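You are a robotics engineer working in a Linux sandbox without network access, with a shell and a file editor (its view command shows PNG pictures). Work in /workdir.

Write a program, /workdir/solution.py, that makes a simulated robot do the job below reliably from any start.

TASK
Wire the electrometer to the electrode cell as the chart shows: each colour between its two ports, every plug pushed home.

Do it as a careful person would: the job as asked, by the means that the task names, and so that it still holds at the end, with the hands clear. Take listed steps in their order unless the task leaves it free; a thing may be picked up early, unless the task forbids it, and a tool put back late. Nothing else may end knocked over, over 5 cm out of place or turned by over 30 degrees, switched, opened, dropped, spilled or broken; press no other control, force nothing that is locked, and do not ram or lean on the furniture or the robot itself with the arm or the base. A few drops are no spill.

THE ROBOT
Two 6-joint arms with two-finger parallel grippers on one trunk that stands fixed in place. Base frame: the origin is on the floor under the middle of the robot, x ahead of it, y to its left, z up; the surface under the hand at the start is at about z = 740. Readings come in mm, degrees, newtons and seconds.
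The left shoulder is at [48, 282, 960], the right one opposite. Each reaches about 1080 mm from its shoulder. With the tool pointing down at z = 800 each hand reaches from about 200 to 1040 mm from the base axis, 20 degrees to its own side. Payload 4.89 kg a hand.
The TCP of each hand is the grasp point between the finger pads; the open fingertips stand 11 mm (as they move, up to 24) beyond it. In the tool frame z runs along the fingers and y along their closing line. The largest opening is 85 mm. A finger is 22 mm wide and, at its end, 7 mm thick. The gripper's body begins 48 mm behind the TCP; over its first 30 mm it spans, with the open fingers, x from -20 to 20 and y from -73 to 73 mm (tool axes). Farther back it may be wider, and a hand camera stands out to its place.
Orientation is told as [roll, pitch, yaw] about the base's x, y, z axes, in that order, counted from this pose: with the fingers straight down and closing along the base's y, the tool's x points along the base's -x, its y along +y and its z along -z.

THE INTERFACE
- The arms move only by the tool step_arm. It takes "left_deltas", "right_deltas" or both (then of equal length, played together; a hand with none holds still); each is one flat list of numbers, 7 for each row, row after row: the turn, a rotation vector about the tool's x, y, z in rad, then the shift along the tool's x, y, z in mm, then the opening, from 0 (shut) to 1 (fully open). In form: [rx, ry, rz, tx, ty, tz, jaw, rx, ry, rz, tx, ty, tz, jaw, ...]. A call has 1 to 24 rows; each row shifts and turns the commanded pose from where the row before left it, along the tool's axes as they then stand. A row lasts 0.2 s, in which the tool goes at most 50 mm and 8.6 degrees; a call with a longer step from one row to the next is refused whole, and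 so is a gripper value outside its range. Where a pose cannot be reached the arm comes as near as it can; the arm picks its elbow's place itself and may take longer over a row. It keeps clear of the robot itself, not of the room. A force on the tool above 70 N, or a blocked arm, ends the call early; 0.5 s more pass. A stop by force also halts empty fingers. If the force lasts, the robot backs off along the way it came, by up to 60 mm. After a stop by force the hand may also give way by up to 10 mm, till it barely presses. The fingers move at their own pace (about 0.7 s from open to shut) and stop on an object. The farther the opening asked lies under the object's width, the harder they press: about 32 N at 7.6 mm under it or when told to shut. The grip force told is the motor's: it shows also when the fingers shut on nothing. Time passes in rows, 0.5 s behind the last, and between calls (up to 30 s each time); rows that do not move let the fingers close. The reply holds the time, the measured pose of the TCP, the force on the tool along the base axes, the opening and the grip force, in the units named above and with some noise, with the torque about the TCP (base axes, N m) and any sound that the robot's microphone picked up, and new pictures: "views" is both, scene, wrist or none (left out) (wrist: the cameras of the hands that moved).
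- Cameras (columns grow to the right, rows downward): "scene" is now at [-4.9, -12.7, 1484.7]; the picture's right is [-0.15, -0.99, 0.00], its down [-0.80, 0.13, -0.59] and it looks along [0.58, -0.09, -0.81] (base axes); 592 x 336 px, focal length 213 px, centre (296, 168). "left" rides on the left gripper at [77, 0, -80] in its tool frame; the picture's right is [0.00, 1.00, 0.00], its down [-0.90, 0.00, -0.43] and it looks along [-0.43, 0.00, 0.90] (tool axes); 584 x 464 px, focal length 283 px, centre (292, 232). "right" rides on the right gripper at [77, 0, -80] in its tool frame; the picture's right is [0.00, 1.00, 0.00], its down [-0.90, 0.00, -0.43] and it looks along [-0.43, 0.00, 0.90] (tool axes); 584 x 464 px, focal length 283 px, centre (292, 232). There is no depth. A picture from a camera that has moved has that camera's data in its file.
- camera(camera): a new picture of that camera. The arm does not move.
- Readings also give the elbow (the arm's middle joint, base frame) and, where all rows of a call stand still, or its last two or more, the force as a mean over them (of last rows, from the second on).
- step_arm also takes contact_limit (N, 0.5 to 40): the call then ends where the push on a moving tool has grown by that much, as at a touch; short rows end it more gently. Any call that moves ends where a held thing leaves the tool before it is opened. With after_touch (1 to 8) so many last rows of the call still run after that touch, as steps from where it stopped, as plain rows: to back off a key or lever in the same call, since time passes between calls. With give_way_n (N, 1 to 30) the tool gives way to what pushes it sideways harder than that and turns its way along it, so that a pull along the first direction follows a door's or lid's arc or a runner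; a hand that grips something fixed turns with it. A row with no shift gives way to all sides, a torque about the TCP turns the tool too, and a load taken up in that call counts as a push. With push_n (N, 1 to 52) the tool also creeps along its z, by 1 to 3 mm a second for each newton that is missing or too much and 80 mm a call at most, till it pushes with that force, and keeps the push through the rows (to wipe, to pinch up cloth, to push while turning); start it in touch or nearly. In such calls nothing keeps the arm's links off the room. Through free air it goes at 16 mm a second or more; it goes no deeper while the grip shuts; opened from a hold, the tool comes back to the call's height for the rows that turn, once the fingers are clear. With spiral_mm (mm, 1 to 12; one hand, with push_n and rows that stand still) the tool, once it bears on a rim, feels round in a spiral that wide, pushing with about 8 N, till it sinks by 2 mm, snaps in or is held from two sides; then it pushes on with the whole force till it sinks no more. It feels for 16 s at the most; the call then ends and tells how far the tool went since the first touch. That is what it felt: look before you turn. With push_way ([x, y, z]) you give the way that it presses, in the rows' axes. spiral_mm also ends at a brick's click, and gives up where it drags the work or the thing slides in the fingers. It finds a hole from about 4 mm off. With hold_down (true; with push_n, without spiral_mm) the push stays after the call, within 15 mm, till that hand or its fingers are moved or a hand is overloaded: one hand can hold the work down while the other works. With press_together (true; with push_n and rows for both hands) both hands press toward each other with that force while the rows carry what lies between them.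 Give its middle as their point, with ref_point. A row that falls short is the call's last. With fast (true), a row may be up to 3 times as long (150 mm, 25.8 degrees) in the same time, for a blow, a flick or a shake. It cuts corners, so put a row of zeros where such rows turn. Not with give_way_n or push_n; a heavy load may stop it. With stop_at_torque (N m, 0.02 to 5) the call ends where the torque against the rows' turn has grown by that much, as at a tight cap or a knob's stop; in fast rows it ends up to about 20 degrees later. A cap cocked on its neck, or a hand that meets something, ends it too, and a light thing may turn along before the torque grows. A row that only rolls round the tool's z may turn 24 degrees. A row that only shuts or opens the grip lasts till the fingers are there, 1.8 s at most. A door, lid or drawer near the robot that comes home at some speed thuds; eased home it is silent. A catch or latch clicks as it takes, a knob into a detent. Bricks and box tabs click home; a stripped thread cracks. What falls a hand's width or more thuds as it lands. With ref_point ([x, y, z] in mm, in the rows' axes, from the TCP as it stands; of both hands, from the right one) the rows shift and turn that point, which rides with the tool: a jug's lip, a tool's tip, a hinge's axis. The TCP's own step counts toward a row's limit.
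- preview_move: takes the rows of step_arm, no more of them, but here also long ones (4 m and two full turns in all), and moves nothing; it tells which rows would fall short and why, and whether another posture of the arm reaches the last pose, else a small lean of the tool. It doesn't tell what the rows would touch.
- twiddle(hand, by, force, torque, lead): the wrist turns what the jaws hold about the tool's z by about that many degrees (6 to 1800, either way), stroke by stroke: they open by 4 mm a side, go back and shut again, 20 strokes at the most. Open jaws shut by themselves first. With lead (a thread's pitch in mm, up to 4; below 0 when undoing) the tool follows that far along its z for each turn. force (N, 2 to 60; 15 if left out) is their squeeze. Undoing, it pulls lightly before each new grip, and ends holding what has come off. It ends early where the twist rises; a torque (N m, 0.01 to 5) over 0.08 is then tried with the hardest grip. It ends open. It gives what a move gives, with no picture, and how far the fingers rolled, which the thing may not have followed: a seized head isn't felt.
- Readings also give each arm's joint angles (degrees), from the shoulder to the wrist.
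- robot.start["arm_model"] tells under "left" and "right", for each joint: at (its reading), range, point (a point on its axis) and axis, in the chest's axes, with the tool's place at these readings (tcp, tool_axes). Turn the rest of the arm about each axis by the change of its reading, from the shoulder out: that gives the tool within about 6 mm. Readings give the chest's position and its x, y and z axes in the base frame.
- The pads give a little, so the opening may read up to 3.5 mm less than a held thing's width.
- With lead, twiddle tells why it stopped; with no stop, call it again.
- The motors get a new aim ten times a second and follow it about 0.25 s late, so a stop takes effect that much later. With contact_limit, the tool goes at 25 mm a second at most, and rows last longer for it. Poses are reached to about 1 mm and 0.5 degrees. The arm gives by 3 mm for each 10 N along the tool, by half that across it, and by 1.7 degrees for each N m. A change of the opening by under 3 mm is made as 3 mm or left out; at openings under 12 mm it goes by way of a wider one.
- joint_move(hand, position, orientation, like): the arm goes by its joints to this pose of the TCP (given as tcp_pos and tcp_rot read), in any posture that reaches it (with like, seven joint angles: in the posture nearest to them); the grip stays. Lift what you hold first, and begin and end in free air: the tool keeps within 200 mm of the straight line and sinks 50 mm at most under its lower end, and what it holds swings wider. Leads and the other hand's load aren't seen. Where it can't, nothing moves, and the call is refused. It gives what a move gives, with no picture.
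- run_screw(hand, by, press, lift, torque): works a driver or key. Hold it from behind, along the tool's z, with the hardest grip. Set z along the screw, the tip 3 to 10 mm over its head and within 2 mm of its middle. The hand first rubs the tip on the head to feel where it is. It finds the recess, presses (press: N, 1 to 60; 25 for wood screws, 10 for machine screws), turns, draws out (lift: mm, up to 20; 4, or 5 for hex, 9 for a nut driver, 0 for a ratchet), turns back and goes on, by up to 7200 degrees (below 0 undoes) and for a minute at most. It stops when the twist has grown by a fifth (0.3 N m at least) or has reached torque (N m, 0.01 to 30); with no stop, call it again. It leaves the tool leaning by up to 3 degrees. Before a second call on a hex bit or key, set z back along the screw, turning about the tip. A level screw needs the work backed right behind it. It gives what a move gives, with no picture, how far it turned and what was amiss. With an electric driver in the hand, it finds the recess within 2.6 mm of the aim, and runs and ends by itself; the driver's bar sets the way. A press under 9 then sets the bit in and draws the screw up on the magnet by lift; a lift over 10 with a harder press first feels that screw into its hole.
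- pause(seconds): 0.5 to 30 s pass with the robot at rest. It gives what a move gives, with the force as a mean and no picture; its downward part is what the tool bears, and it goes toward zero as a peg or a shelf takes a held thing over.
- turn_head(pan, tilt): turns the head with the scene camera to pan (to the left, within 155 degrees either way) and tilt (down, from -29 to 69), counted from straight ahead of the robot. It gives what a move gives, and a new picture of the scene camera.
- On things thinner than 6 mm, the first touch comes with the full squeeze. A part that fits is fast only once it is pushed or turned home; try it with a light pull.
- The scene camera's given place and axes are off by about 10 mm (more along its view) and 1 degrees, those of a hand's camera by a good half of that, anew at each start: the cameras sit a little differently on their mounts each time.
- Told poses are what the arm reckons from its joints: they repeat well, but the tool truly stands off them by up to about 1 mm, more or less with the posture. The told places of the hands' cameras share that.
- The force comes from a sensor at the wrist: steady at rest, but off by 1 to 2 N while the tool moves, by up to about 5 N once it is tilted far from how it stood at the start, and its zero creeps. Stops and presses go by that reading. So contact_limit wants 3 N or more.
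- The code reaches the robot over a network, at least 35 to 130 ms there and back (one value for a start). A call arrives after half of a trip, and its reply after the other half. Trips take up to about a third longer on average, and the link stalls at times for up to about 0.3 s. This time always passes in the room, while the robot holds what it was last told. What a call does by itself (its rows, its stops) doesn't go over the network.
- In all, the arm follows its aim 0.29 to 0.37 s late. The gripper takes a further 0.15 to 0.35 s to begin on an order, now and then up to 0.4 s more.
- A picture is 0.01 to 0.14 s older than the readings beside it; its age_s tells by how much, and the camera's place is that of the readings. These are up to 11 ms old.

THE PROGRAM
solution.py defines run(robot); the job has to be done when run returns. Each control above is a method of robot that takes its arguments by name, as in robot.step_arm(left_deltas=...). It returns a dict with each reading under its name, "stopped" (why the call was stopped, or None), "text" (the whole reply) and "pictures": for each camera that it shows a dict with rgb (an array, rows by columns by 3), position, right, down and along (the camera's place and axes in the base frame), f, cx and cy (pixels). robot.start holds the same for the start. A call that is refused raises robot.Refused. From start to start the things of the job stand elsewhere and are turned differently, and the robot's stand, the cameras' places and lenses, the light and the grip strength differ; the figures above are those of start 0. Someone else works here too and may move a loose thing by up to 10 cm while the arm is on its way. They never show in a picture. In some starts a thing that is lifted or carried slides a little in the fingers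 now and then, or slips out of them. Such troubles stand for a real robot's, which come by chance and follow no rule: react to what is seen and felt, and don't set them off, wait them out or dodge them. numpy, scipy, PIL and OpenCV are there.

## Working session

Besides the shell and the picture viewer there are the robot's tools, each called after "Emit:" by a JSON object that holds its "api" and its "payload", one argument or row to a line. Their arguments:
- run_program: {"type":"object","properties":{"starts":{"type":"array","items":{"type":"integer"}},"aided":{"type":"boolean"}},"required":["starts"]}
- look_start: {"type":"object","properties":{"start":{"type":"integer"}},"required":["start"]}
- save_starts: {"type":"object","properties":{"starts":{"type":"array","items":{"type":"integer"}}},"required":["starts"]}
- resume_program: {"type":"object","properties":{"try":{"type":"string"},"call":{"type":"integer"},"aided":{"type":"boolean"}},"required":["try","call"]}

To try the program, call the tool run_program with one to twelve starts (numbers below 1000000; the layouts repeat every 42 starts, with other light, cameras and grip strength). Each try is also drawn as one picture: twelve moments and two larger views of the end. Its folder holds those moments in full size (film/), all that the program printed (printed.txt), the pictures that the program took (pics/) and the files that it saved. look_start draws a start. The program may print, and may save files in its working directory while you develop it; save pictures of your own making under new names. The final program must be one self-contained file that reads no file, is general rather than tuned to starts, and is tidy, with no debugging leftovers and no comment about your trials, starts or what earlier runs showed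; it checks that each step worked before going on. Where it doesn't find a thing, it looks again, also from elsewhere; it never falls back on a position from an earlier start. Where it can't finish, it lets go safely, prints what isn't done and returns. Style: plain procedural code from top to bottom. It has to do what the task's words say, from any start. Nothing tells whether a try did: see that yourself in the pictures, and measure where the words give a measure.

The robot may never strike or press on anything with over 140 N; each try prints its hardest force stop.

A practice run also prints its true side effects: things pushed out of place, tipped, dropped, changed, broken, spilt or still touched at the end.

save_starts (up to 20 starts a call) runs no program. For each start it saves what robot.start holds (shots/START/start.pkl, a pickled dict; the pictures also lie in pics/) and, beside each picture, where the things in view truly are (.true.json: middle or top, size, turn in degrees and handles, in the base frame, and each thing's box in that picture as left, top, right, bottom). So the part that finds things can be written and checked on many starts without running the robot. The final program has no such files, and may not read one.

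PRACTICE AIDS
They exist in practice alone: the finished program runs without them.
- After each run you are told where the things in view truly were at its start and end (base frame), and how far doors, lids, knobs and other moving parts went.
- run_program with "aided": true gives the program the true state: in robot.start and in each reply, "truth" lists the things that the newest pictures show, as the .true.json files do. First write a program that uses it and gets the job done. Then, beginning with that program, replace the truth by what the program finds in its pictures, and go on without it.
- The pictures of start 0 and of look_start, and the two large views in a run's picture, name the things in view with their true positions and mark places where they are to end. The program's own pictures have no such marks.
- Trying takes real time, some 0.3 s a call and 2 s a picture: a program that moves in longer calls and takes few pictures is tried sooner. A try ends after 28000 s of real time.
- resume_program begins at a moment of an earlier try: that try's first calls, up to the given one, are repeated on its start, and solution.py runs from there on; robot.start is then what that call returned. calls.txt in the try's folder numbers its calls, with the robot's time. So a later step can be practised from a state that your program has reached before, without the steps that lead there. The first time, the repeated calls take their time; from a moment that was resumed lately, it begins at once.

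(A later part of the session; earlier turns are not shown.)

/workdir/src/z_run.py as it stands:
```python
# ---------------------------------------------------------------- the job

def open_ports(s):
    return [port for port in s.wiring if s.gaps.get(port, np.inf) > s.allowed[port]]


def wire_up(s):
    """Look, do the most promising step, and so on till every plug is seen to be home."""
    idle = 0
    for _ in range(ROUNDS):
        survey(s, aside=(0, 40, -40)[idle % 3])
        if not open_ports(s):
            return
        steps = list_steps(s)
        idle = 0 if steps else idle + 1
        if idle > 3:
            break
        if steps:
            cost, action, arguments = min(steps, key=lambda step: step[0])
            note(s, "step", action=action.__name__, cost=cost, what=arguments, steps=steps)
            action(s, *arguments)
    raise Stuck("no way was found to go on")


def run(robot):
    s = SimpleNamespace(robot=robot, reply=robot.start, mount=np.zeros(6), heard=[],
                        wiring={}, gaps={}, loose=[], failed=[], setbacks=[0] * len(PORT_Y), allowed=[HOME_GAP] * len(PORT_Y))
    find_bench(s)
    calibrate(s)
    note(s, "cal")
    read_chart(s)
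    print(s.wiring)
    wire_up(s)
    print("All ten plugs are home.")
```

View /workdir/v/a.png

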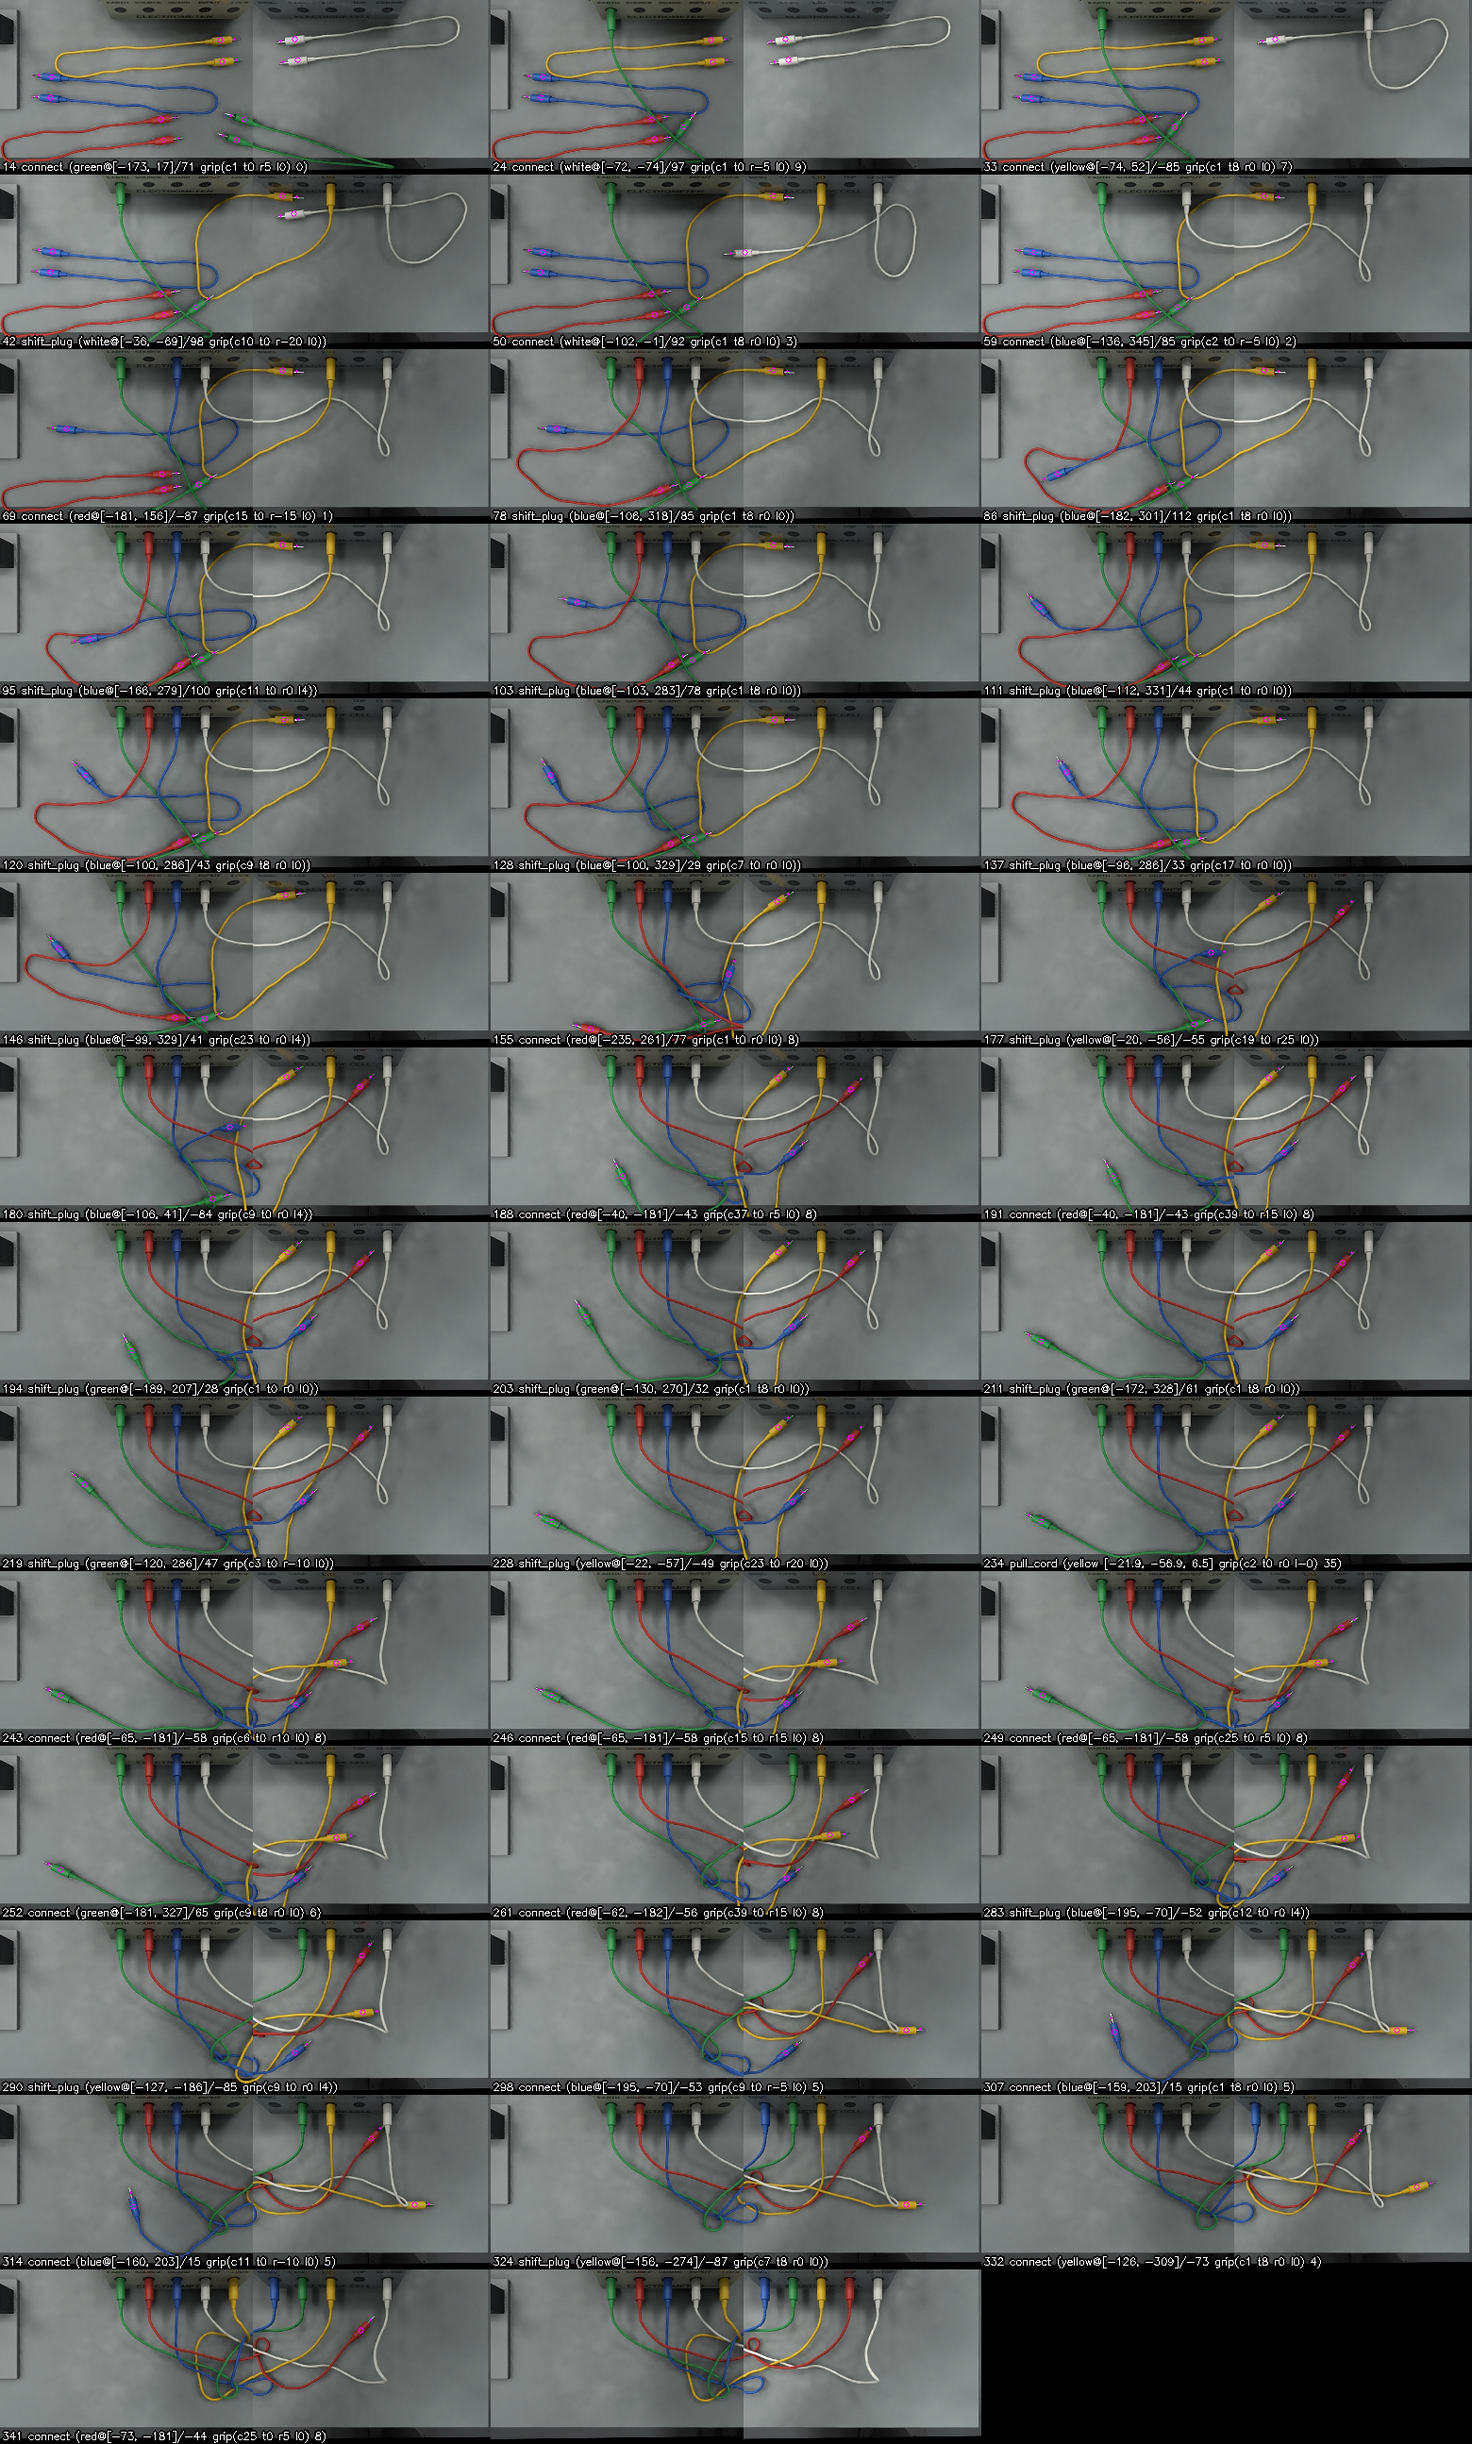

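```bash
cd /workdir && ls && wc -l src/*.py && cat build.sh && cat src/a_head.py src/b_geom.py
```

```text
base.py
brief.sh
build.sh
calls.py
dev.py
ed.py
lg.py
mont.py
notes.txt
pics
rough.pkl
runs
shots
show.py
solution.py
src
start0
steps.py
t1.py
t10.py
t11.py
t12.py
t13.py
t14.py
t15.py
t16.py
t17.py
t18.py
t2.py
t3.py
t4.py
t5.py
t6.py
t7.py
t8.py
t9.py
v
   63 src/a_head.py
  272 src/b_geom.py
  130 src/c_find.py
   83 src/d_chart.py
  192 src/e_see.py
  189 src/f_plan.py
  163 src/g_act.py
   46 src/harness.py
   34 src/z_run.py
 1172 total
cd /workdir; cat src/[a-g]_*.py src/z_run.py src/harness.py > solution.py; python3 -c "import ast;ast.parse(open('/workdir/solution.py').read())"
"""Wire the electrometer to the electrode cell as the chart shows.

One hand does the job.  It finds the two rows of ports, calibrates its camera on them, reads
the chart and the port labels, and then takes the plugs one by one from the bench to their ports.

Places are given in the bench frame, in mm: the origin is on the bench top, midway between the
two boxes and in the plane of their front panels; x points into the boxes, y to the left, z up.
A pose of the hand is (x, y, z, yaw, tilt, roll); at tilt > 0 the fingers point forward.
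"""
from itertools import combinations, permutations, product
from types import SimpleNamespace

import cv2
import numpy as np
from scipy.ndimage import map_coordinates
from scipy.optimize import least_squares
from scipy.spatial import ConvexHull
from scipy.spatial.transform import Rotation

# The equipment.
PITCH = 43.0
PORT_Y = np.array([side * 135.0 - k * PITCH for side in (1, -1) for k in range(-2, 3)])
PORT_Z = 38.0
PORT_RADIUS = 9.0
PLUG_RADIUS = 6.5
BODY_END = 16.0  # lengths along a plug count from the middle of its body
RELIEF_END = -28.0
PIN_END = 34.0
CORD_RADIUS = 2.0
CORD_LENGTH = 520.0
HOME_GAP = 2.5  # a plug that seems to stand out by no more than this is home
COLOURS = ("red", "green", "blue", "yellow", "white")
HUES = {"red": (2, 0.98), "green": (132, 0.52), "blue": (-138, 0.74), "yellow": (48, 0.88)}  # hue and strength
LABEL_RISE = 22.0
CHART_PLACE = np.array([207.0, 0.0, 232.0])  # where to look for the chart, which stands behind the boxes
CHART_DOWN = np.array([-0.196, 0.0, -0.981])
CHART_ROW = 43.3
CHART_LINE = 159.0
WORD_OFFSET = 67.0  # from the end of a line on the chart to the middle of its word
BOX_END = 243.0
BENCH_EDGE = -240.0
MAP_CORNER = np.array([-270.0, -420.0])
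MAP_SIZE = (890, 330)

# The robot.
BENCH_HEIGHT = 740.0
FULL_OPENING = 85.0
GRIP_OPENING = 21.0
TRAVEL_HEIGHT = 95.0
CARRY_HEIGHT = 62.0
HOVER = 42.0
ROUNDS = 45
SEARCH = [(0, 0), (0, -3), (0, 3), (3, 0), (-3, 0), (0, -6), (0, 6)]  # where to feel for a port, aside and up
FINGERTIP = 23.5  # how far the nearly shut fingers stand beyond the TCP
TOOL_DOWN = np.diag([-1.0, 1.0, -1.0])
JOINTS = [0, 1, 3, 4, 5, 6]
X, Y, Z = np.eye(3)


class Stuck(Exception):
    """The job cannot be carried on."""


# ---------------------------------------------------------------- geometry and motion

def heading(yaw):
    return np.array([np.cos(np.radians(yaw)), np.sin(np.radians(yaw)), 0.0])


def wrap(angle):
    return (angle + 180.0) % 360.0 - 180.0


def spin(yaw):
    return Rotation.from_euler("z", yaw, degrees=True).as_matrix()


def tool_axes(yaw, tilt, roll):
    return Rotation.from_euler("xyz", [roll, -tilt, yaw], degrees=True).as_matrix() @ TOOL_DOWN


def to_base(s, pose):
    return s.origin + spin(s.yaw) @ np.array(pose[:3], float), spin(s.yaw) @ tool_axes(*pose[3:])


def told_pose(reply, hand):
    roll, pitch, yaw = reply[hand + "_tcp_rot"]
    return np.array(reply[hand + "_tcp_pos"], float), tool_axes(yaw, -pitch, roll)


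def hand_place(s):
    """The measured place and axes of the tool in the bench frame."""
    place, axes = told_pose(s.reply, s.hand)
    return spin(-s.yaw) @ (place - s.origin), spin(-s.yaw) @ axes


def hand_pose(s):
    place, axes = hand_place(s)
    roll, pitch, yaw = Rotation.from_matrix(axes @ TOOL_DOWN).as_euler("xyz", degrees=True)
    return np.r_[place, s.pose[3] + wrap(yaw - s.pose[3]), -pitch, roll]


def hand_force(s):
    return spin(-s.yaw) @ np.array(s.reply[s.hand + "_wrist_force"], float)


def grip_width(s):
    return s.reply[s.hand + "_grip_width"]


def take_hand(s, hand):
    """Make this hand the one that the moves are for."""
    s.hand = hand
    s.aim = told_pose(s.reply, hand)
    s.opening = min(grip_width(s), FULL_OPENING)
    s.pose = np.zeros(6)
    s.pose = hand_pose(s)


def set_frame(s, shift, turn):
    """Move the bench frame by a shift and a turn given in its present axes."""
    s.origin = s.origin + spin(s.yaw) @ shift
    s.yaw += turn
    s.pose = np.r_[spin(-turn) @ (s.pose[:3] - shift), s.pose[3] - turn, s.pose[4:]]


def move(s, *poses, opening=None, pace=45.0, rest=0, look=False, touching=False, trim=0.4, **options):
    """Go through the poses at pace mm a row, then stand still for rest rows.

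    Returns whether the hand went all the way.  With look, s.view is a new picture.  Unless the hand
    is touching, the share trim of the arm's drift is made up for in the next move.
    """
    if opening is not None:
        s.opening = opening
    path = []
    for pose in poses:
        way = np.array(pose, float) - s.pose
        count = int(max(1, np.ceil(np.linalg.norm(way[:3]) / pace), np.ceil(np.linalg.norm(way[3:]) / 7.5)))
        path += [s.pose + way * (k + 1) / count for k in range(count)]
        s.pose = path[-1]
    path += [s.pose] * rest
    for first in range(0, len(path), 24):
        rows = []
        for pose in path[first:first + 24]:
            place, axes = to_base(s, pose)
            rows += [*Rotation.from_matrix(s.aim[1].T @ axes).as_rotvec(), *(s.aim[1].T @ (place - s.aim[0])),
                     s.opening / FULL_OPENING]
            s.aim = place, axes
        if look and first + 24 >= len(path):
            options["views"] = "wrist"
        s.reply = s.robot.step_arm(**{s.hand + "_deltas": [float(v) for v in rows]}, **options)
        s.heard += [line for line in s.reply["text"].splitlines() if line.startswith("heard")]
        if s.reply["stopped"]:
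            break
    place, axes = told_pose(s.reply, s.hand)
    miss = place - s.aim[0]
    twist = Rotation.from_matrix(s.aim[1].T @ axes).as_rotvec()
    arrived = not s.reply["stopped"] and (touching or (np.linalg.norm(miss) < 4 and np.linalg.norm(twist) < 0.03))
    if s.reply["stopped"] or not arrived:
        s.aim = place, axes
        s.pose = hand_pose(s)
    elif not touching:
        miss, twist = np.clip(miss, -2, 2), np.clip(twist, -0.01, 0.01)
        s.aim = s.aim[0] + trim * miss, s.aim[1] @ Rotation.from_rotvec(trim * twist).as_matrix()
    if look:
        pictures = s.reply.get("pictures") or {}
        if s.hand not in pictures:
            pictures = s.robot.camera(camera=s.hand)["pictures"]
        s.picture = pictures[s.hand]
        s.view = make_view(s, s.picture, s.mount)
        s.view.hidden = finger_mask(s, s.view)
    return arrived


def solve_arm(s, pose, angles):
    """Joint angles that give the pose, beginning from these, and how far they miss it."""
    model = s.robot.start["arm_model"][s.hand]
    place, axes = to_base(s, pose)
    place = place - s.robot.start["chest position"]
    angles = np.array(angles, float)
    for _ in range(40):
        turned, shifted, hinges, pivots = np.eye(3), np.zeros(3), [], []
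        for joint, change in zip(JOINTS, np.radians(angles - model["at"])[JOINTS]):
            axis, point = np.array(model["axis"][joint]), np.array(model["point"][joint])
            hinges.append(turned @ axis)
            pivots.append(turned @ point + shifted)
            step = cv2.Rodrigues(axis * change)[0]
            shifted = shifted + turned @ (point - step @ point)
            turned = turned @ step
        tcp = turned @ model["tcp"] + shifted
        twist = Rotation.from_matrix(axes @ np.array(model["tool_axes"]) @ turned.T).as_rotvec()
        error = np.r_[place - tcp, 200 * twist]
        if np.linalg.norm(error) < 0.5:
            break
        jacobian = np.r_[np.cross(hinges, tcp - np.array(pivots)).T, 200 * np.array(hinges).T]
        change = np.linalg.solve(jacobian.T @ jacobian + 100 * np.eye(6), jacobian.T @ error)
        angles[JOINTS] += np.degrees(change * min(1.0, 0.4 / np.abs(change).max()))
    return angles, np.linalg.norm(error)


def within_reach(s, pose):
    """The pose with its yaw counted the way that the wrist can turn, or None if out of reach."""
    model = s.robot.start["arm_model"][s.hand]
    angles, _ = solve_arm(s, [*pose[:3], 0.0, 0.0, 0.0], model["at"])
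    sense = np.sign(model["axis"][6][2])
    wrist = wrap(angles[6] + sense * pose[3])
    pose = np.r_[pose[:3], sense * (wrist - angles[6]), pose[4:]]
    angles[6] = wrist
    angles, miss = solve_arm(s, pose, angles)
    low, high = np.array(model["range"])[JOINTS].T
    inside = np.all((angles[JOINTS] > low + 2) & (angles[JOINTS] < high - 2))
    return pose if miss < 1 and inside and angles[3] > 12 and angles[1] > -42 else None


def nearest_reachable(s, pose):
    """The pose, made more upright and brought toward the middle of the bench if the arm needs that."""
    for share, pull in product((1.0, 0.6, 0.0), (0.0, 0.15, 0.3)):
        trial = np.array(pose, float)
        trial[4:] *= share
        trial[:2] += pull * (np.array([-60.0, 0.0]) - trial[:2])
        trial = within_reach(s, trial)
        if trial is not None:
            return trial
    return np.array(pose, float)


def drawn_back(pose, distance):
    """The pose moved back along the fingers."""
    return np.r_[pose[:3] - distance * tool_axes(*pose[3:])[:, 2], pose[3:]]


def look_from(s, pose, opening=None):
    """A picture from this pose or one near it; the hand first rises clear of the leads."""
    for detour in ([], [[-70, -60, 190, 0, 0, 0]]):
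        rise = [drawn_back(s.pose, TRAVEL_HEIGHT - s.pose[2])] if s.pose[2] < TRAVEL_HEIGHT - 5 else []
        if move(s, *rise, *detour, nearest_reachable(s, pose), opening=opening, rest=1, look=True):
            break
    return s.view


# ---------------------------------------------------------------- pictures

def make_view(s, picture, mount=np.zeros(6)):
    """A picture with its camera in the bench frame; mount corrects the camera's place and turn."""
    axes = spin(-s.yaw) @ np.column_stack([picture["right"], picture["down"], picture["along"]])
    return SimpleNamespace(rgb=np.asarray(picture["rgb"], np.float32), f=picture["f"],
                           centre=np.array([picture["cx"], picture["cy"]]) - 0.5,
                           eye=spin(-s.yaw) @ (picture["position"] - s.origin) + axes @ mount[:3],
                           axes=axes @ cv2.Rodrigues(mount[3:])[0])


def project(view, points):
    local = (points - view.eye) @ view.axes
    return view.centre + view.f * local[..., :2] / np.maximum(local[..., 2:], 1e-3)


def hand_size(back, opening):
    """Half the depth and half the width of the hand, so far back from its fingertips."""
    return (np.interp(back, [0, 38, 42, 68, 72, 105, 110], [11, 11, 15, 15, 20, 20, 45]),
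            opening / 2 + np.interp(back, [0, 7, 30, 45, 55, 68, 90], [7, 14, 16, 33, 37, 44, 55]))


def finger_mask(s, view):
    """The pixels of a fresh picture that the hand hides."""
    place, axes = hand_place(s)
    mask = np.zeros(view.rgb.shape[:2], np.uint8)
    for side, backs in product((1, -1), ((-0.5, 7, 30), (30, 45, 55), (55, 68, 90))):
        corners = []
        for back in backs:
            depth, width = hand_size(back, grip_width(s))
            inner = grip_width(s) / 2 - 0.5 if back < 60 else 0.0
            corners += [(x, side * y, FINGERTIP - back) for x in (-depth - 1, depth + 1) for y in (inner, width + 1.5)]
        cv2.fillConvexPoly(mask, cv2.convexHull(np.int32(project(view, place + np.array(corners) @ axes.T))), 1)
    return mask > 0


def plane_map(view, corner, across, down):
    """The homography from the pixels of a plane, spanned by two steps from a corner, to the picture."""
    lens = np.array([[view.f, 0, view.centre[0]], [0, view.f, view.centre[1]], [0, 0, 1]])
    return lens @ view.axes.T @ np.column_stack([across, down, corner - view.eye])


def flatten(view, image, corner, across, down, size, outside=0):
    """The image as it falls on a plane, size = (columns, rows) steps large."""
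    return cv2.warpPerspective(image, plane_map(view, np.asarray(corner, float), across, down), size,
                               flags=cv2.INTER_LINEAR | cv2.WARP_INVERSE_MAP, borderValue=(outside,) * 4)


def blur(image, sigma):
    return cv2.GaussianBlur(image, (0, 0), sigma)


def shifted(image, columns, rows):
    """The image's values so many columns and rows away from each pixel."""
    return cv2.warpAffine(image, np.array([[1.0, 0, columns], [0, 1.0, rows]]), image.shape[::-1],
                          flags=cv2.INTER_NEAREST | cv2.WARP_INVERSE_MAP)


def peaks(score, spacing, least):
    """Rows and columns of the local maxima, the highest first."""
    rows, columns = np.nonzero((score == cv2.dilate(score, np.ones((spacing, spacing)))) & (score > least))
    order = np.argsort(-score[rows, columns])
    return list(zip(rows[order], columns[order]))


def find_discs(view, corner, across, down, size, radius):
    """The middles of the dark discs of this radius (in steps) on a plane."""
    grey = flatten(view, view.rgb.mean(axis=2), corner, across, down, size)
    level = np.log(blur(grey, 1.0) + 8)
    slope_v, slope_u = np.gradient(level)
    strength = np.hypot(slope_u, slope_v) + 0.025
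    v, u = np.mgrid[-int(radius) - 5:int(radius) + 6, -int(radius) - 5:int(radius) + 6]
    ring = np.exp(-(np.hypot(u, v) - radius) ** 2 / 4.5)
    ring /= ring.sum() * np.maximum(np.hypot(u, v), 1)
    score = cv2.filter2D(slope_u / strength, -1, ring * u) + cv2.filter2D(slope_v / strength, -1, ring * v)
    angles = np.linspace(0, 2 * np.pi, 64, endpoint=False)[:, None]
    terms = np.hstack([np.cos(angles), np.sin(angles), angles ** 0, np.cos(2 * angles), np.sin(2 * angles)])
    found = []
    for row, column in peaks(score, int(2 * radius) | 1, 0.25)[:24]:
        middle, rim = np.array([column, row], float), radius
        for _ in range(3):
            radii = rim + np.linspace(-4, 4, 33)
            rays = map_coordinates(level, [middle[1] + np.sin(angles) * radii, middle[0] + np.cos(angles) * radii], order=1)
            rise = np.clip(np.gradient(rays, axis=1), 0, None) ** 3 + 1e-12
            edge = (rise * radii).sum(axis=1) / rise.sum(axis=1)
            weight = np.ones(len(edge))
            for _ in range(4):
                fit = np.linalg.lstsq(terms * weight[:, None], edge * weight, rcond=None)[0]
                weight = 1 / np.sqrt(1 + ((terms @ fit - edge) / 0.4) ** 2)
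            middle, rim = middle + fit[:2], fit[2]
        if np.percentile(np.abs(terms @ fit - edge), 85) < 1.0 and abs(rim / radius - 1) < 0.2:
            found.append(corner + middle[0] * across + middle[1] * down)
    return np.array(found).reshape(-1, 3)
```

```bash
cd /workdir && cat src/c_find.py src/d_chart.py
```

```text
# ---------------------------------------------------------------- finding the ports

def guess_bench(s, pictures):
    """Likely places (x, y, yaw) of the bench frame in the base frame: two rows of five dark spots under bright tops."""
    base = SimpleNamespace(origin=np.zeros(3), yaw=0.0)
    step, corner, size = 3.0, np.array([100.0, -1000.0, BENCH_HEIGHT + PORT_Z]), (350, 667)
    maps = []
    for picture in pictures:
        view = make_view(base, picture)
        grey = view.rgb.mean(axis=2)
        ports = flatten(view, grey, corner, step * X, step * Y, size)
        level = np.log(ports + 15)
        spots = (blur(level, 13 / step) - blur(level, 4 / step)) * cv2.erode(np.uint8(ports > 0), np.ones((9, 9)))
        maps.append((spots, np.log(blur(flatten(view, grey, corner + 40 * Z, step * X, step * Y, size), 5 / step) + 15)))
    guesses = []
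    for yaw in np.arange(-90.0, 91.0, 3.0):
        inward, along = heading(yaw)[:2] / step, heading(yaw + 90)[:2] / step
        total = np.zeros(size[::-1], np.float32)
        for spots, tops in maps:
            between = np.maximum(shifted(spots, *PITCH / 2 * along), shifted(spots, *-PITCH / 2 * along)).clip(0)
            bright = np.minimum(shifted(tops, *10 * inward), shifted(tops, *70 * inward)) - shifted(tops, *-14 * inward)
            port = np.clip((spots - between) / 0.08, -0.25, 1) * (0.4 + np.clip(2 * bright, 0, 0.6))
            row = sum(shifted(port, *k * PITCH * along) for k in range(-2, 3))
            row = cv2.dilate(row.clip(0) ** 2, np.ones((3, 3)))
            total += cv2.dilate(shifted(row, *PORT_Y[2] * along) + shifted(row, *PORT_Y[7] * along), np.ones((9, 9)))
        total = blur(total, 2)
        guesses += [(total[v, u], corner[0] + step * u, corner[1] + step * v, yaw) for v, u in peaks(total, 41, 0)[:3]]
    places = []
    for _, x, y, yaw in sorted(guesses, reverse=True):
        if all(np.hypot(x - p[0], y - p[1]) > 120 or abs(yaw - p[2]) > 20 for p in places):
            places.append((x, y, yaw))
    return places[:3]


def choose_hand(s):
    """Work with the arm that stands nearer to the leads; draw the other one back to its own side."""
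    corners = [to_base(s, [-150, y, 0, 0, 0, 0])[0][:2] for y in (-250, 370)]
    pivots = {hand: np.array(model["point"][0][:2]) for hand, model in s.robot.start["arm_model"].items()}
    worker, idle = sorted(pivots, key=lambda hand: max(np.linalg.norm(c - pivots[hand]) for c in corners))
    take_hand(s, idle)
    rest = [pivots[idle][0] + 340, pivots[idle][1] * 1.1, BENCH_HEIGHT + 360]
    move(s, np.r_[spin(-s.yaw) @ (rest - s.origin), s.pose[3:]])
    take_hand(s, worker)


def panel_discs(view):
    return find_discs(view, np.array([0.0, 340.0, 110.0]), -0.5 * Y, -0.5 * Z, (1360, 300), 2 * PORT_RADIUS)


def match_rows(view):
    """The shift and turn of the bench frame that put the most ports on discs in the view, and their number."""
    discs = panel_discs(view)
    discs = view.eye + (discs - view.eye) * ((PORT_Z - view.eye[2]) / (discs[:, 2:] - view.eye[2]))
    spots = discs[:, 0] + 1j * discs[:, 1]
    best = 0, np.zeros(3), 0.0
    for (a, b), (i, j) in product(permutations(spots, 2), combinations(range(10), 2)):
        scale = (a - b) / (1j * (PORT_Y[i] - PORT_Y[j]))
        if j - i < 3 or abs(abs(scale) - 1) > 0.08 or abs(np.angle(scale)) > 0.35:
            continue
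        middle = a - scale * 1j * PORT_Y[i]
        gaps = np.abs(middle + scale * 1j * PORT_Y[:, None] - spots).min(axis=1)
        count = np.sum(np.where(gaps < 4, 1 - gaps / 40, 0))
        if count > best[0]:
            best = count, np.array([middle.real, middle.imag, 0.0]), np.degrees(np.angle(scale))
    return best


def find_bench(s):
    """Set the bench frame from the first pictures, and confirm it with a closer look."""
    pictures = list(s.robot.start["pictures"].values())
    pan, tilt = s.robot.start["head pan, tilt"]
    for turn in (0, -25, 25):
        if turn:
            pictures = [s.robot.turn_head(pan=pan + turn, tilt=tilt)["pictures"]["scene"], s.picture]
        for x, y, yaw in guess_bench(s, pictures):
            s.origin, s.yaw = np.array([x, y, BENCH_HEIGHT]), yaw
            choose_hand(s)
            for pose in ([-150, 0, 260, 0, 18, 0], [-190, 40, 260, 0, 20, 0]):
                count, shift, twist = match_rows(look_from(s, pose, FULL_OPENING))
                if count > 7.2:
                    set_frame(s, shift, twist)
                    return
    raise Stuck("the ports were not found")


def port_places(boxes):
    """The ten ports, from the place and yaw of the middle port of each box."""
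    return np.array([box[:3] - k * PITCH * heading(box[3] + 90) for box in boxes.reshape(2, 4) for k in range(-2, 3)])


def calibrate(s):
    """Fit the camera's mount and the places of the ports to pictures of the ports from many sides."""
    poses = [[-85, 135, 150, 0, 22, 0], [-50, 135, 100, 0, 10, 0], [-95, 30, 150, 40, 15, 0],
             [-95, -30, 150, -40, 15, 0], [-50, -135, 100, 0, 10, 0], [-85, -135, 150, 0, 22, 0],
             [-60, 0, 150, 0, 42, 0]]
    spare = [[-100, 80, 130, 20, 25, 0], [-100, -80, 130, -20, 25, 0], [-120, 0, 200, 0, 25, 0]]
    boxes = np.array([0, PORT_Y[2], PORT_Z, 0, 0, PORT_Y[7], PORT_Z, 0])
    sightings = []

    def misses(unknown):
        ports = port_places(unknown[6:])
        errors = [(project(make_view(s, picture, unknown[:6]), ports[seen]) - pixels).ravel()
                  for picture, seen, pixels in sightings]
        return np.concatenate(errors + [unknown[:3] / 30, unknown[3:6] / 0.05, (unknown[6:] - boxes) / 100])

    for number, pose in enumerate([None] + poses + spare):
        if pose is not None:
            look_from(s, pose)
        view = make_view(s, s.picture, s.mount)
        discs = panel_discs(view)
        gaps = np.linalg.norm(project(view, port_places(boxes))[:, None] - project(view, discs), axis=2)
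        scale = view.f / np.linalg.norm(port_places(boxes) - view.eye, axis=1)
        seen = np.nonzero(gaps.min(axis=1, initial=1e3) < 14 * scale)[0]
        if len(seen) >= 2:
            sightings.append((s.picture, seen, project(view, discs)[gaps.argmin(axis=1)[seen]]))
        if not sightings:
            continue
        fit = least_squares(misses, np.r_[s.mount, boxes], loss="soft_l1", f_scale=0.3, x_scale="jac")
        s.mount, boxes = fit.x[:6], fit.x[6:]
        if number >= len(poses) and len(sightings) >= len(poses) and np.percentile(np.abs(fit.fun), 80) < 1:
            break
    else:
        raise Stuck("the camera could not be calibrated on the ports")
    ports = port_places(boxes)
    shift = ports.mean(axis=0) - PORT_Z * Z
    turn = np.degrees(np.arctan2(ports[9, 0] - ports[0, 0], ports[0, 1] - ports[9, 1]))
    set_frame(s, shift, turn)
    s.ports = (ports - shift) @ spin(turn)


# ---------------------------------------------------------------- reading the chart

def chroma(rgb):
    """Hue and strength of white-balanced colours, as complex numbers."""
    red, green, blue = np.moveaxis(rgb, -1, 0)
    return (red - (green + blue) / 2) + 0.866j * (green - blue)


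def chart_lines(view):
    """The two end dots of each of the five lines on the chart, or None."""
    corner = CHART_PLACE + 240 * Y - 200 * CHART_DOWN
    level = np.log(flatten(view, view.rgb.mean(axis=2), corner, -Y, CHART_DOWN, (480, 400)) + 15)
    solid = cv2.dilate(blur(level, 1.0), cv2.getStructuringElement(cv2.MORPH_ELLIPSE, (9, 9)))
    spots = blur(solid, 12) - blur(solid, 3)
    grid = np.array([(across, down * CHART_ROW) for down in range(-2, 3) for across in (-CHART_LINE / 2, CHART_LINE / 2)])
    near = cv2.dilate(spots, np.ones((9, 9)))
    row, column = np.unravel_index(np.argmax(sum(shifted(near.clip(0, 0.3), *dot) for dot in grid)), near.shape)
    dots = []
    for left, top in (grid + (column - 10, row - 10)).round().astype(int):
        patch = spots[max(top, 0):top + 21, max(left, 0):left + 21]
        if patch.shape != (21, 21) or patch.max() < 0.1:
            return None
        down, across = np.unravel_index(np.argmax(patch), patch.shape)
        dots.append(corner - (left + across) * Y + (top + down) * CHART_DOWN)
    return np.reshape(dots, (-1, 2, 3))


def line_colours(view, lines):
    """How well each line of the chart shows each colour."""
    scores = []
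    for left, right in lines:
        corner = 0.8 * left + 0.2 * right - 10 * CHART_DOWN
        strip = np.median(flatten(view, view.rgb, corner, (right - left) / 100, CHART_DOWN, (60, 21)), axis=1)
        shade = chroma(strip[9:12].mean(axis=0) / strip[[0, 1, -2, -1]].max(axis=0))
        scores.append([(shade * np.exp(-1j * np.radians(HUES[colour][0]))).real if colour in HUES else 0.15 - abs(shade)
                       for colour in COLOURS])
    return np.array(scores)


def lettering(view, middle, down, step, size):
    """The dark print round a point of an upright face, with the strokes of the letters brought out."""
    corner = middle + step * (size[0] / 2 * Y - size[1] / 2 * down)
    grey = flatten(view, view.rgb.mean(axis=2), corner, -step * Y, step * down, size)
    ink = 1 - blur(grey, 1.0) / (blur(cv2.morphologyEx(grey, cv2.MORPH_CLOSE, np.ones((21, 21))), 3) + 1)
    return ink - 0.6 * cv2.GaussianBlur(ink, (0, 0), 6, sigmaY=0.1)


def word_likeness(chart_view, words, label_view, ports):
    """How much each word of the chart looks like the label over each port."""
    labels = [lettering(label_view, port + LABEL_RISE * Z, -Z, 0.3, (136, 40)) for port in ports]
    scores = []
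    for word in words:
        sizes = [lettering(chart_view, word, CHART_DOWN, step, (160, 56)) for step in np.arange(0.66, 1.05, 0.03)]
        scores.append([max(cv2.matchTemplate(size, label, cv2.TM_CCOEFF_NORMED).max() for size in sizes) for label in labels])
    return np.array(scores)


def clear_match(scores, margin):
    """The column that goes with each row, or None if another matching is nearly as good."""
    rows = range(len(scores))
    ranking = sorted(permutations(rows), key=lambda columns: -scores[rows, columns].sum())
    return ranking[0] if scores[rows, ranking[0]].sum() - scores[rows, ranking[1]].sum() > margin else None


def read_chart(s):
    """Set s.wiring, the colour that belongs into each port, by matching the chart's words to the ports' labels."""
    for aside, rise in ((0, 0), (30, 20), (-30, 10), (60, -15)):
        labels = {side: look_from(s, [-70, PORT_Y[5 * side + 2] + aside / 2, 140 + rise, 0, 22, 0], FULL_OPENING)
                  for side in (0, 1)}
        view = look_from(s, [-20, aside - 60, 365 + rise, 0, 55, 0])
        note(s, "chart")
        lines = chart_lines(view)
        if lines is None:
            continue
        colours = clear_match(line_colours(view, lines), 0.06)
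        ports = [clear_match(word_likeness(view, lines[:, side] + outward * WORD_OFFSET * Y, labels[side],
                                           s.ports[5 * side:5 * side + 5]), 0.25) for side, outward in enumerate((1, -1))]
        if colours and all(ports):
            s.wiring = {5 * side + port: COLOURS[colour] for side in (0, 1) for port, colour in zip(ports[side], colours)}
            return
    raise Stuck("the chart could not be read")
```

```bash
cd /workdir && cat src/e_see.py
```

```text
# ---------------------------------------------------------------- seeing the leads

def cell(points):
    """Rows and columns of places in a map of the bench."""
    return np.moveaxis(np.asarray(points)[..., :2] - MAP_CORNER, -1, 0)


def sample(image, points):
    return map_coordinates(image, cell(points), order=1)


def along_plug(place, yaw, lengths, widths=(0.0,)):
    """A grid of points laid out along and across a heading."""
    lengths, widths = np.meshgrid(lengths, widths, indexing="ij")
    return place + lengths[..., None] * heading(yaw) + widths[..., None] * heading(yaw + 90)


def map_bench(view, height=PLUG_RADIUS):
    """How strongly each colour shows at each place of a level plane, in mm steps."""
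    corner = np.r_[MAP_CORNER, height]
    x, y = np.mgrid[:MAP_SIZE[1], :MAP_SIZE[0]] + MAP_CORNER[:, None, None]
    ahead = (x - view.eye[0]) * view.axes[0, 2] + (y - view.eye[1]) * view.axes[1, 2] + (height - view.eye[2]) * view.axes[2, 2]
    shown = (flatten(view, np.float32(~view.hidden), corner, Y, X, MAP_SIZE) > 0.99) & (ahead > 0)
    seen = shown & (x < np.where((np.abs(y) > BOX_END + 30) | (np.abs(y) < 22), 25, 5))
    rgb = blur(flatten(view, view.rgb, corner, Y, X, MAP_SIZE), 0.6)
    on_top = seen & (x > BENCH_EDGE) & (x < -20) & (np.abs(y) < 400)
    bench = np.median(rgb[on_top][::7], axis=0) + 1 if on_top.any() else np.full(3, 128.0)
    shade, grey = chroma(rgb / bench), np.float32(rgb / bench).mean(axis=2)
    plain = np.float32(seen & (np.abs(shade) < 0.2))
    filling = (cv2.blur(plain * grey.clip(0, 1.3), (61, 61)) + 1e-3) / (cv2.blur(plain, (61, 61)) + 1e-3)
    ground = np.uint8(100 * np.where(plain, grey, filling).clip(0.3, 2.5))
    ground = blur(np.float32(cv2.medianBlur(ground, 51)), 4) / 100
    shade /= (ground + grey) / 2
    tints = {}
    for colour, (hue, strength) in HUES.items():
        turned = shade * np.exp(-1j * np.radians(hue))
        tints[colour] = (turned.real - 1.2 * np.abs(turned.imag)) / strength
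    headroom = np.clip(0.7 * (255 / bench.mean() / ground - 1), 0.15, 0.45)
    tints["white"] = (grey / ground - 1.04 - 3 * (np.abs(shade) - 0.14).clip(0)) / headroom
    tints = {colour: np.float32(tint.clip(0, 1) * seen) for colour, tint in tints.items()}
    return SimpleNamespace(eye=view.eye, height=height, seen=seen, tints=tints)


def onto(chart, points):
    """Where points in space show in a map."""
    return chart.eye + (points - chart.eye) * (chart.height - chart.eye[2]) / (points[..., 2:] - chart.eye[2])


def plug_outline(chart, place, yaw, points):
    """How far inside a plug's outline, as the map shows it, these points of the map lie."""
    angles = np.linspace(0, 2 * np.pi, 12, endpoint=False)[:, None]
    circle = np.cos(angles) * heading(yaw + 90) + np.sin(angles) * Z
    depths = []
    for part in ((BODY_END, PLUG_RADIUS), (-BODY_END, PLUG_RADIUS)), ((-BODY_END, 4.5), (RELIEF_END, 3.0)):
        rims = onto(chart, np.vstack([place + length * heading(yaw) + radius * circle for length, radius in part]))
        sides = ConvexHull(rims[:, :2]).equations
        depths.append(-(points[:, :2] @ sides[:, :2].T + sides[:, 2]).max(axis=1))
    return np.maximum(*depths)


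def fit_plug(chart, colour, place, yaw, front=27.0):
    """The plug of this colour that lies near this place and yaw, with a score of how well it shows.

    Only its part behind the length front counts.
    """
    plug = SimpleNamespace(colour=colour, place=np.array(place, float), yaw=yaw, score=0.0, chart=chart)
    others = [tint for name, tint in chart.tints.items() if name != colour]

    def misses(pose):
        depth = plug_outline(chart, np.r_[pose[:2], place[2]], pose[2], points) + np.tanh(pose[3])
        lack = 0.5 + 0.5 * np.tanh(depth / 1.3) - shown
        return np.r_[lack * np.where(lack > 0, 1, 0.5), pose[3]]

    for _ in range(2):
        points = onto(chart, along_plug(plug.place, plug.yaw, np.arange(-27.0, front), np.arange(-13.0, 14))).reshape(-1, 3)
        depth = plug_outline(chart, plug.place, plug.yaw, points)
        clear = sample(chart.seen, points) & (sum(sample(tint, points) for tint in others) < 0.4)
        if np.mean(clear[depth > 0]) < 0.5 or np.mean(sample(chart.seen, points)[depth > 0]) < 0.8:
            return plug
        points = points[clear & (depth > -4.5)]
        shown = sample(chart.tints[colour], points)
        fit = least_squares(misses, np.r_[plug.place[:2], plug.yaw, 0], x_scale=[1, 1, 3, 1], ftol=1e-3, max_nfev=12)
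        plug.place, plug.yaw = np.r_[fit.x[:2], place[2]], wrap(fit.x[2])
    depth = plug_outline(chart, plug.place, plug.yaw, points)
    shaded = 1.2 if colour == "white" else 0.0
    rim, around = (depth > 0.8 + shaded) & (depth < 3 + shaded), depth < -1.5
    plug.score = shown @ rim / max(rim.sum(), 1) - 0.6 * shown @ around / max(around.sum(), 1)
    return plug


def plug_stencil(yaw):
    """A filter that answers to a plug of this yaw seen from above."""
    x, y = np.mgrid[-34:35, -34:35]
    length = x * heading(yaw)[0] + y * heading(yaw)[1]
    width = np.abs(y * heading(yaw)[0] - x * heading(yaw)[1])
    radius = np.interp(length, [-33, -32, RELIEF_END, -BODY_END - 1, -BODY_END, BODY_END + 1, BODY_END + 2],
                       [-9, 2, 3, 4.5, PLUG_RADIUS, PLUG_RADIUS, -1])
    inside = np.clip(radius - width + 0.5, 0, 1)
    return np.float32((2 * inside - ((width < 10.5) & (length > -32) & (length < 27))) / inside.sum())


STENCILS = [plug_stencil(yaw) for yaw in range(0, 360, 10)]


def find_plugs(chart, colour, seated=()):
    """All that looks like a plug of this colour on the bench, apart from those seated at the given places."""
    tint, plugs = chart.tints[colour].copy(), []

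    def erase(place, yaw):
        corners = onto(chart, along_plug(place, yaw, [RELIEF_END, BODY_END + 3], [-PLUG_RADIUS, PLUG_RADIUS]))
        cv2.fillConvexPoly(tint, np.int32(cell(corners.reshape(4, 3)[[0, 1, 3, 2]])[::-1].T.round()), 0)

    for place in seated:
        erase(place, 0.0)
    for _ in range(5):
        _, peak, _, (column, row) = cv2.minMaxLoc(blur(tint, 4))
        if peak < 0.48:
            break
        patch = cv2.getRectSubPix(tint, (97, 97), (float(column), float(row)))
        answers = np.array([cv2.matchTemplate(patch, stencil, cv2.TM_CCORR) for stencil in STENCILS])
        turn, down, across = np.unravel_index(np.argmax(answers), answers.shape)
        plug = fit_plug(chart, colour, np.r_[MAP_CORNER + (row + down - 14, column + across - 14), chart.height], 10.0 * turn)
        if plug.score > 0.55 and answers.max() > 0.35:
            plugs.append(plug)
            erase(plug.place, plug.yaw)
        cv2.circle(tint, (column, row), 7, 0, -1)
    return plugs


def merge_maps(s, charts):
    """Set the colours and the clutter on the bench, each place from the nearest map that shows it."""
    x, y = np.ogrid[:MAP_SIZE[1], :MAP_SIZE[0]]
    ranges = [np.where(c.seen, (x + MAP_CORNER[0] - c.eye[0]) ** 2 + (y + MAP_CORNER[1] - c.eye[1]) ** 2 + c.eye[2] ** 2, 1e9)
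              for c in charts]
    nearest = np.argmin(ranges, axis=0)
    s.tints = {colour: np.choose(nearest, [c.tints[colour] for c in charts]) for colour in COLOURS}
    s.clutter = blur(np.max(list(s.tints.values()), axis=0), 0.8)
    s.lumps = cv2.morphologyEx(s.clutter, cv2.MORPH_OPEN, cv2.getStructuringElement(cv2.MORPH_ELLIPSE, (9, 9)))


def seat(s, port):
    """The place of a plug that is home in this port."""
    return s.ports[port] - BODY_END * X


def seat_gap(s, chart, port):
    """How far the plug in this port stands out, or None if no plug shows there."""
    plug = fit_plug(chart, s.wiring[port], seat(s, port) - 3 * X, 0.0, front=2.0)
    gap, aside, _ = seat(s, port) - plug.place
    note(s, "gap", port=port, gap=gap, aside=aside, score=plug.score, turn=plug.yaw)
    return gap if plug.score > 0.5 and abs(aside) < 4 and abs(plug.yaw) < 15 and gap < PIN_END - BODY_END else None


def survey(s, aside=0.0):
    """Look the bench over: set s.gaps for the plugs in ports, and s.loose, the plugs on the bench."""
    sides = sorted((175, -175), key=lambda y: abs(y - s.pose[1]))
    views = []
    for y in sides:
        views.append(look_from(s, [-58 - abs(aside), y + aside, 240, 0, -9, 0], GRIP_OPENING))
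        note(s, "survey")
    raised = [map_bench(view, PORT_Z) for view in views] if s.gaps else []
    for port in list(s.gaps):
        gap = seat_gap(s, min(raised, key=lambda chart: abs(chart.eye[1] - PORT_Y[port])), port)
        if gap is None or gap > s.allowed[port]:
            gap = seat_gap(s, map_bench(look_from(s, [5, PORT_Y[port], 150, 0, 0, 0]), PORT_Z), port)
        s.gaps[port] = gap
    s.gaps = {port: gap for port, gap in s.gaps.items() if gap is not None}
    s.charts = [map_bench(view) for view in views]
    merge_maps(s, s.charts)
    s.loose = []
    for colour in COLOURS:
        seated = [seat(s, port) - gap * X for port, gap in s.gaps.items() if s.wiring[port] == colour]
        sightings = [plug for chart in s.charts for plug in find_plugs(chart, colour, seated)] if len(seated) < 2 else []
        plugs = []
        for plug in sorted(sightings, key=lambda p: np.linalg.norm(p.place - p.chart.eye) / 500 - min(p.score, 0.9)):
            if all(np.abs(spin(-other.yaw) @ (plug.place - other.place) / (25, 8, 1)).max() > 1 for other in plugs):
                plugs.append(plug)
        s.loose += plugs[:2 - len(seated)]


def trace_cord(s, colour, place, yaw):
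    """Places and headings at 5 mm steps along the cord that leaves a place toward this yaw."""
    tint, turns, path, unseen = blur(s.tints[colour], 1.2), np.arange(-30.0, 31.0, 5.0), [], 0
    while unseen < 6 and len(path) < CORD_LENGTH / 5:
        shown = np.array([sample(tint, along_plug(place, yaw + turn, np.arange(3.0, 16, 2))).mean() for turn in turns])
        yaw += turns[np.argmax(shown - np.abs(turns) / 300)]
        place = place + 5 * heading(yaw)
        unseen = 0 if sample(tint, place[None])[0] > 0.2 else unseen + 1
        path.append((np.r_[place[:2], CORD_RADIUS], yaw))
    return path[:len(path) - unseen]
```

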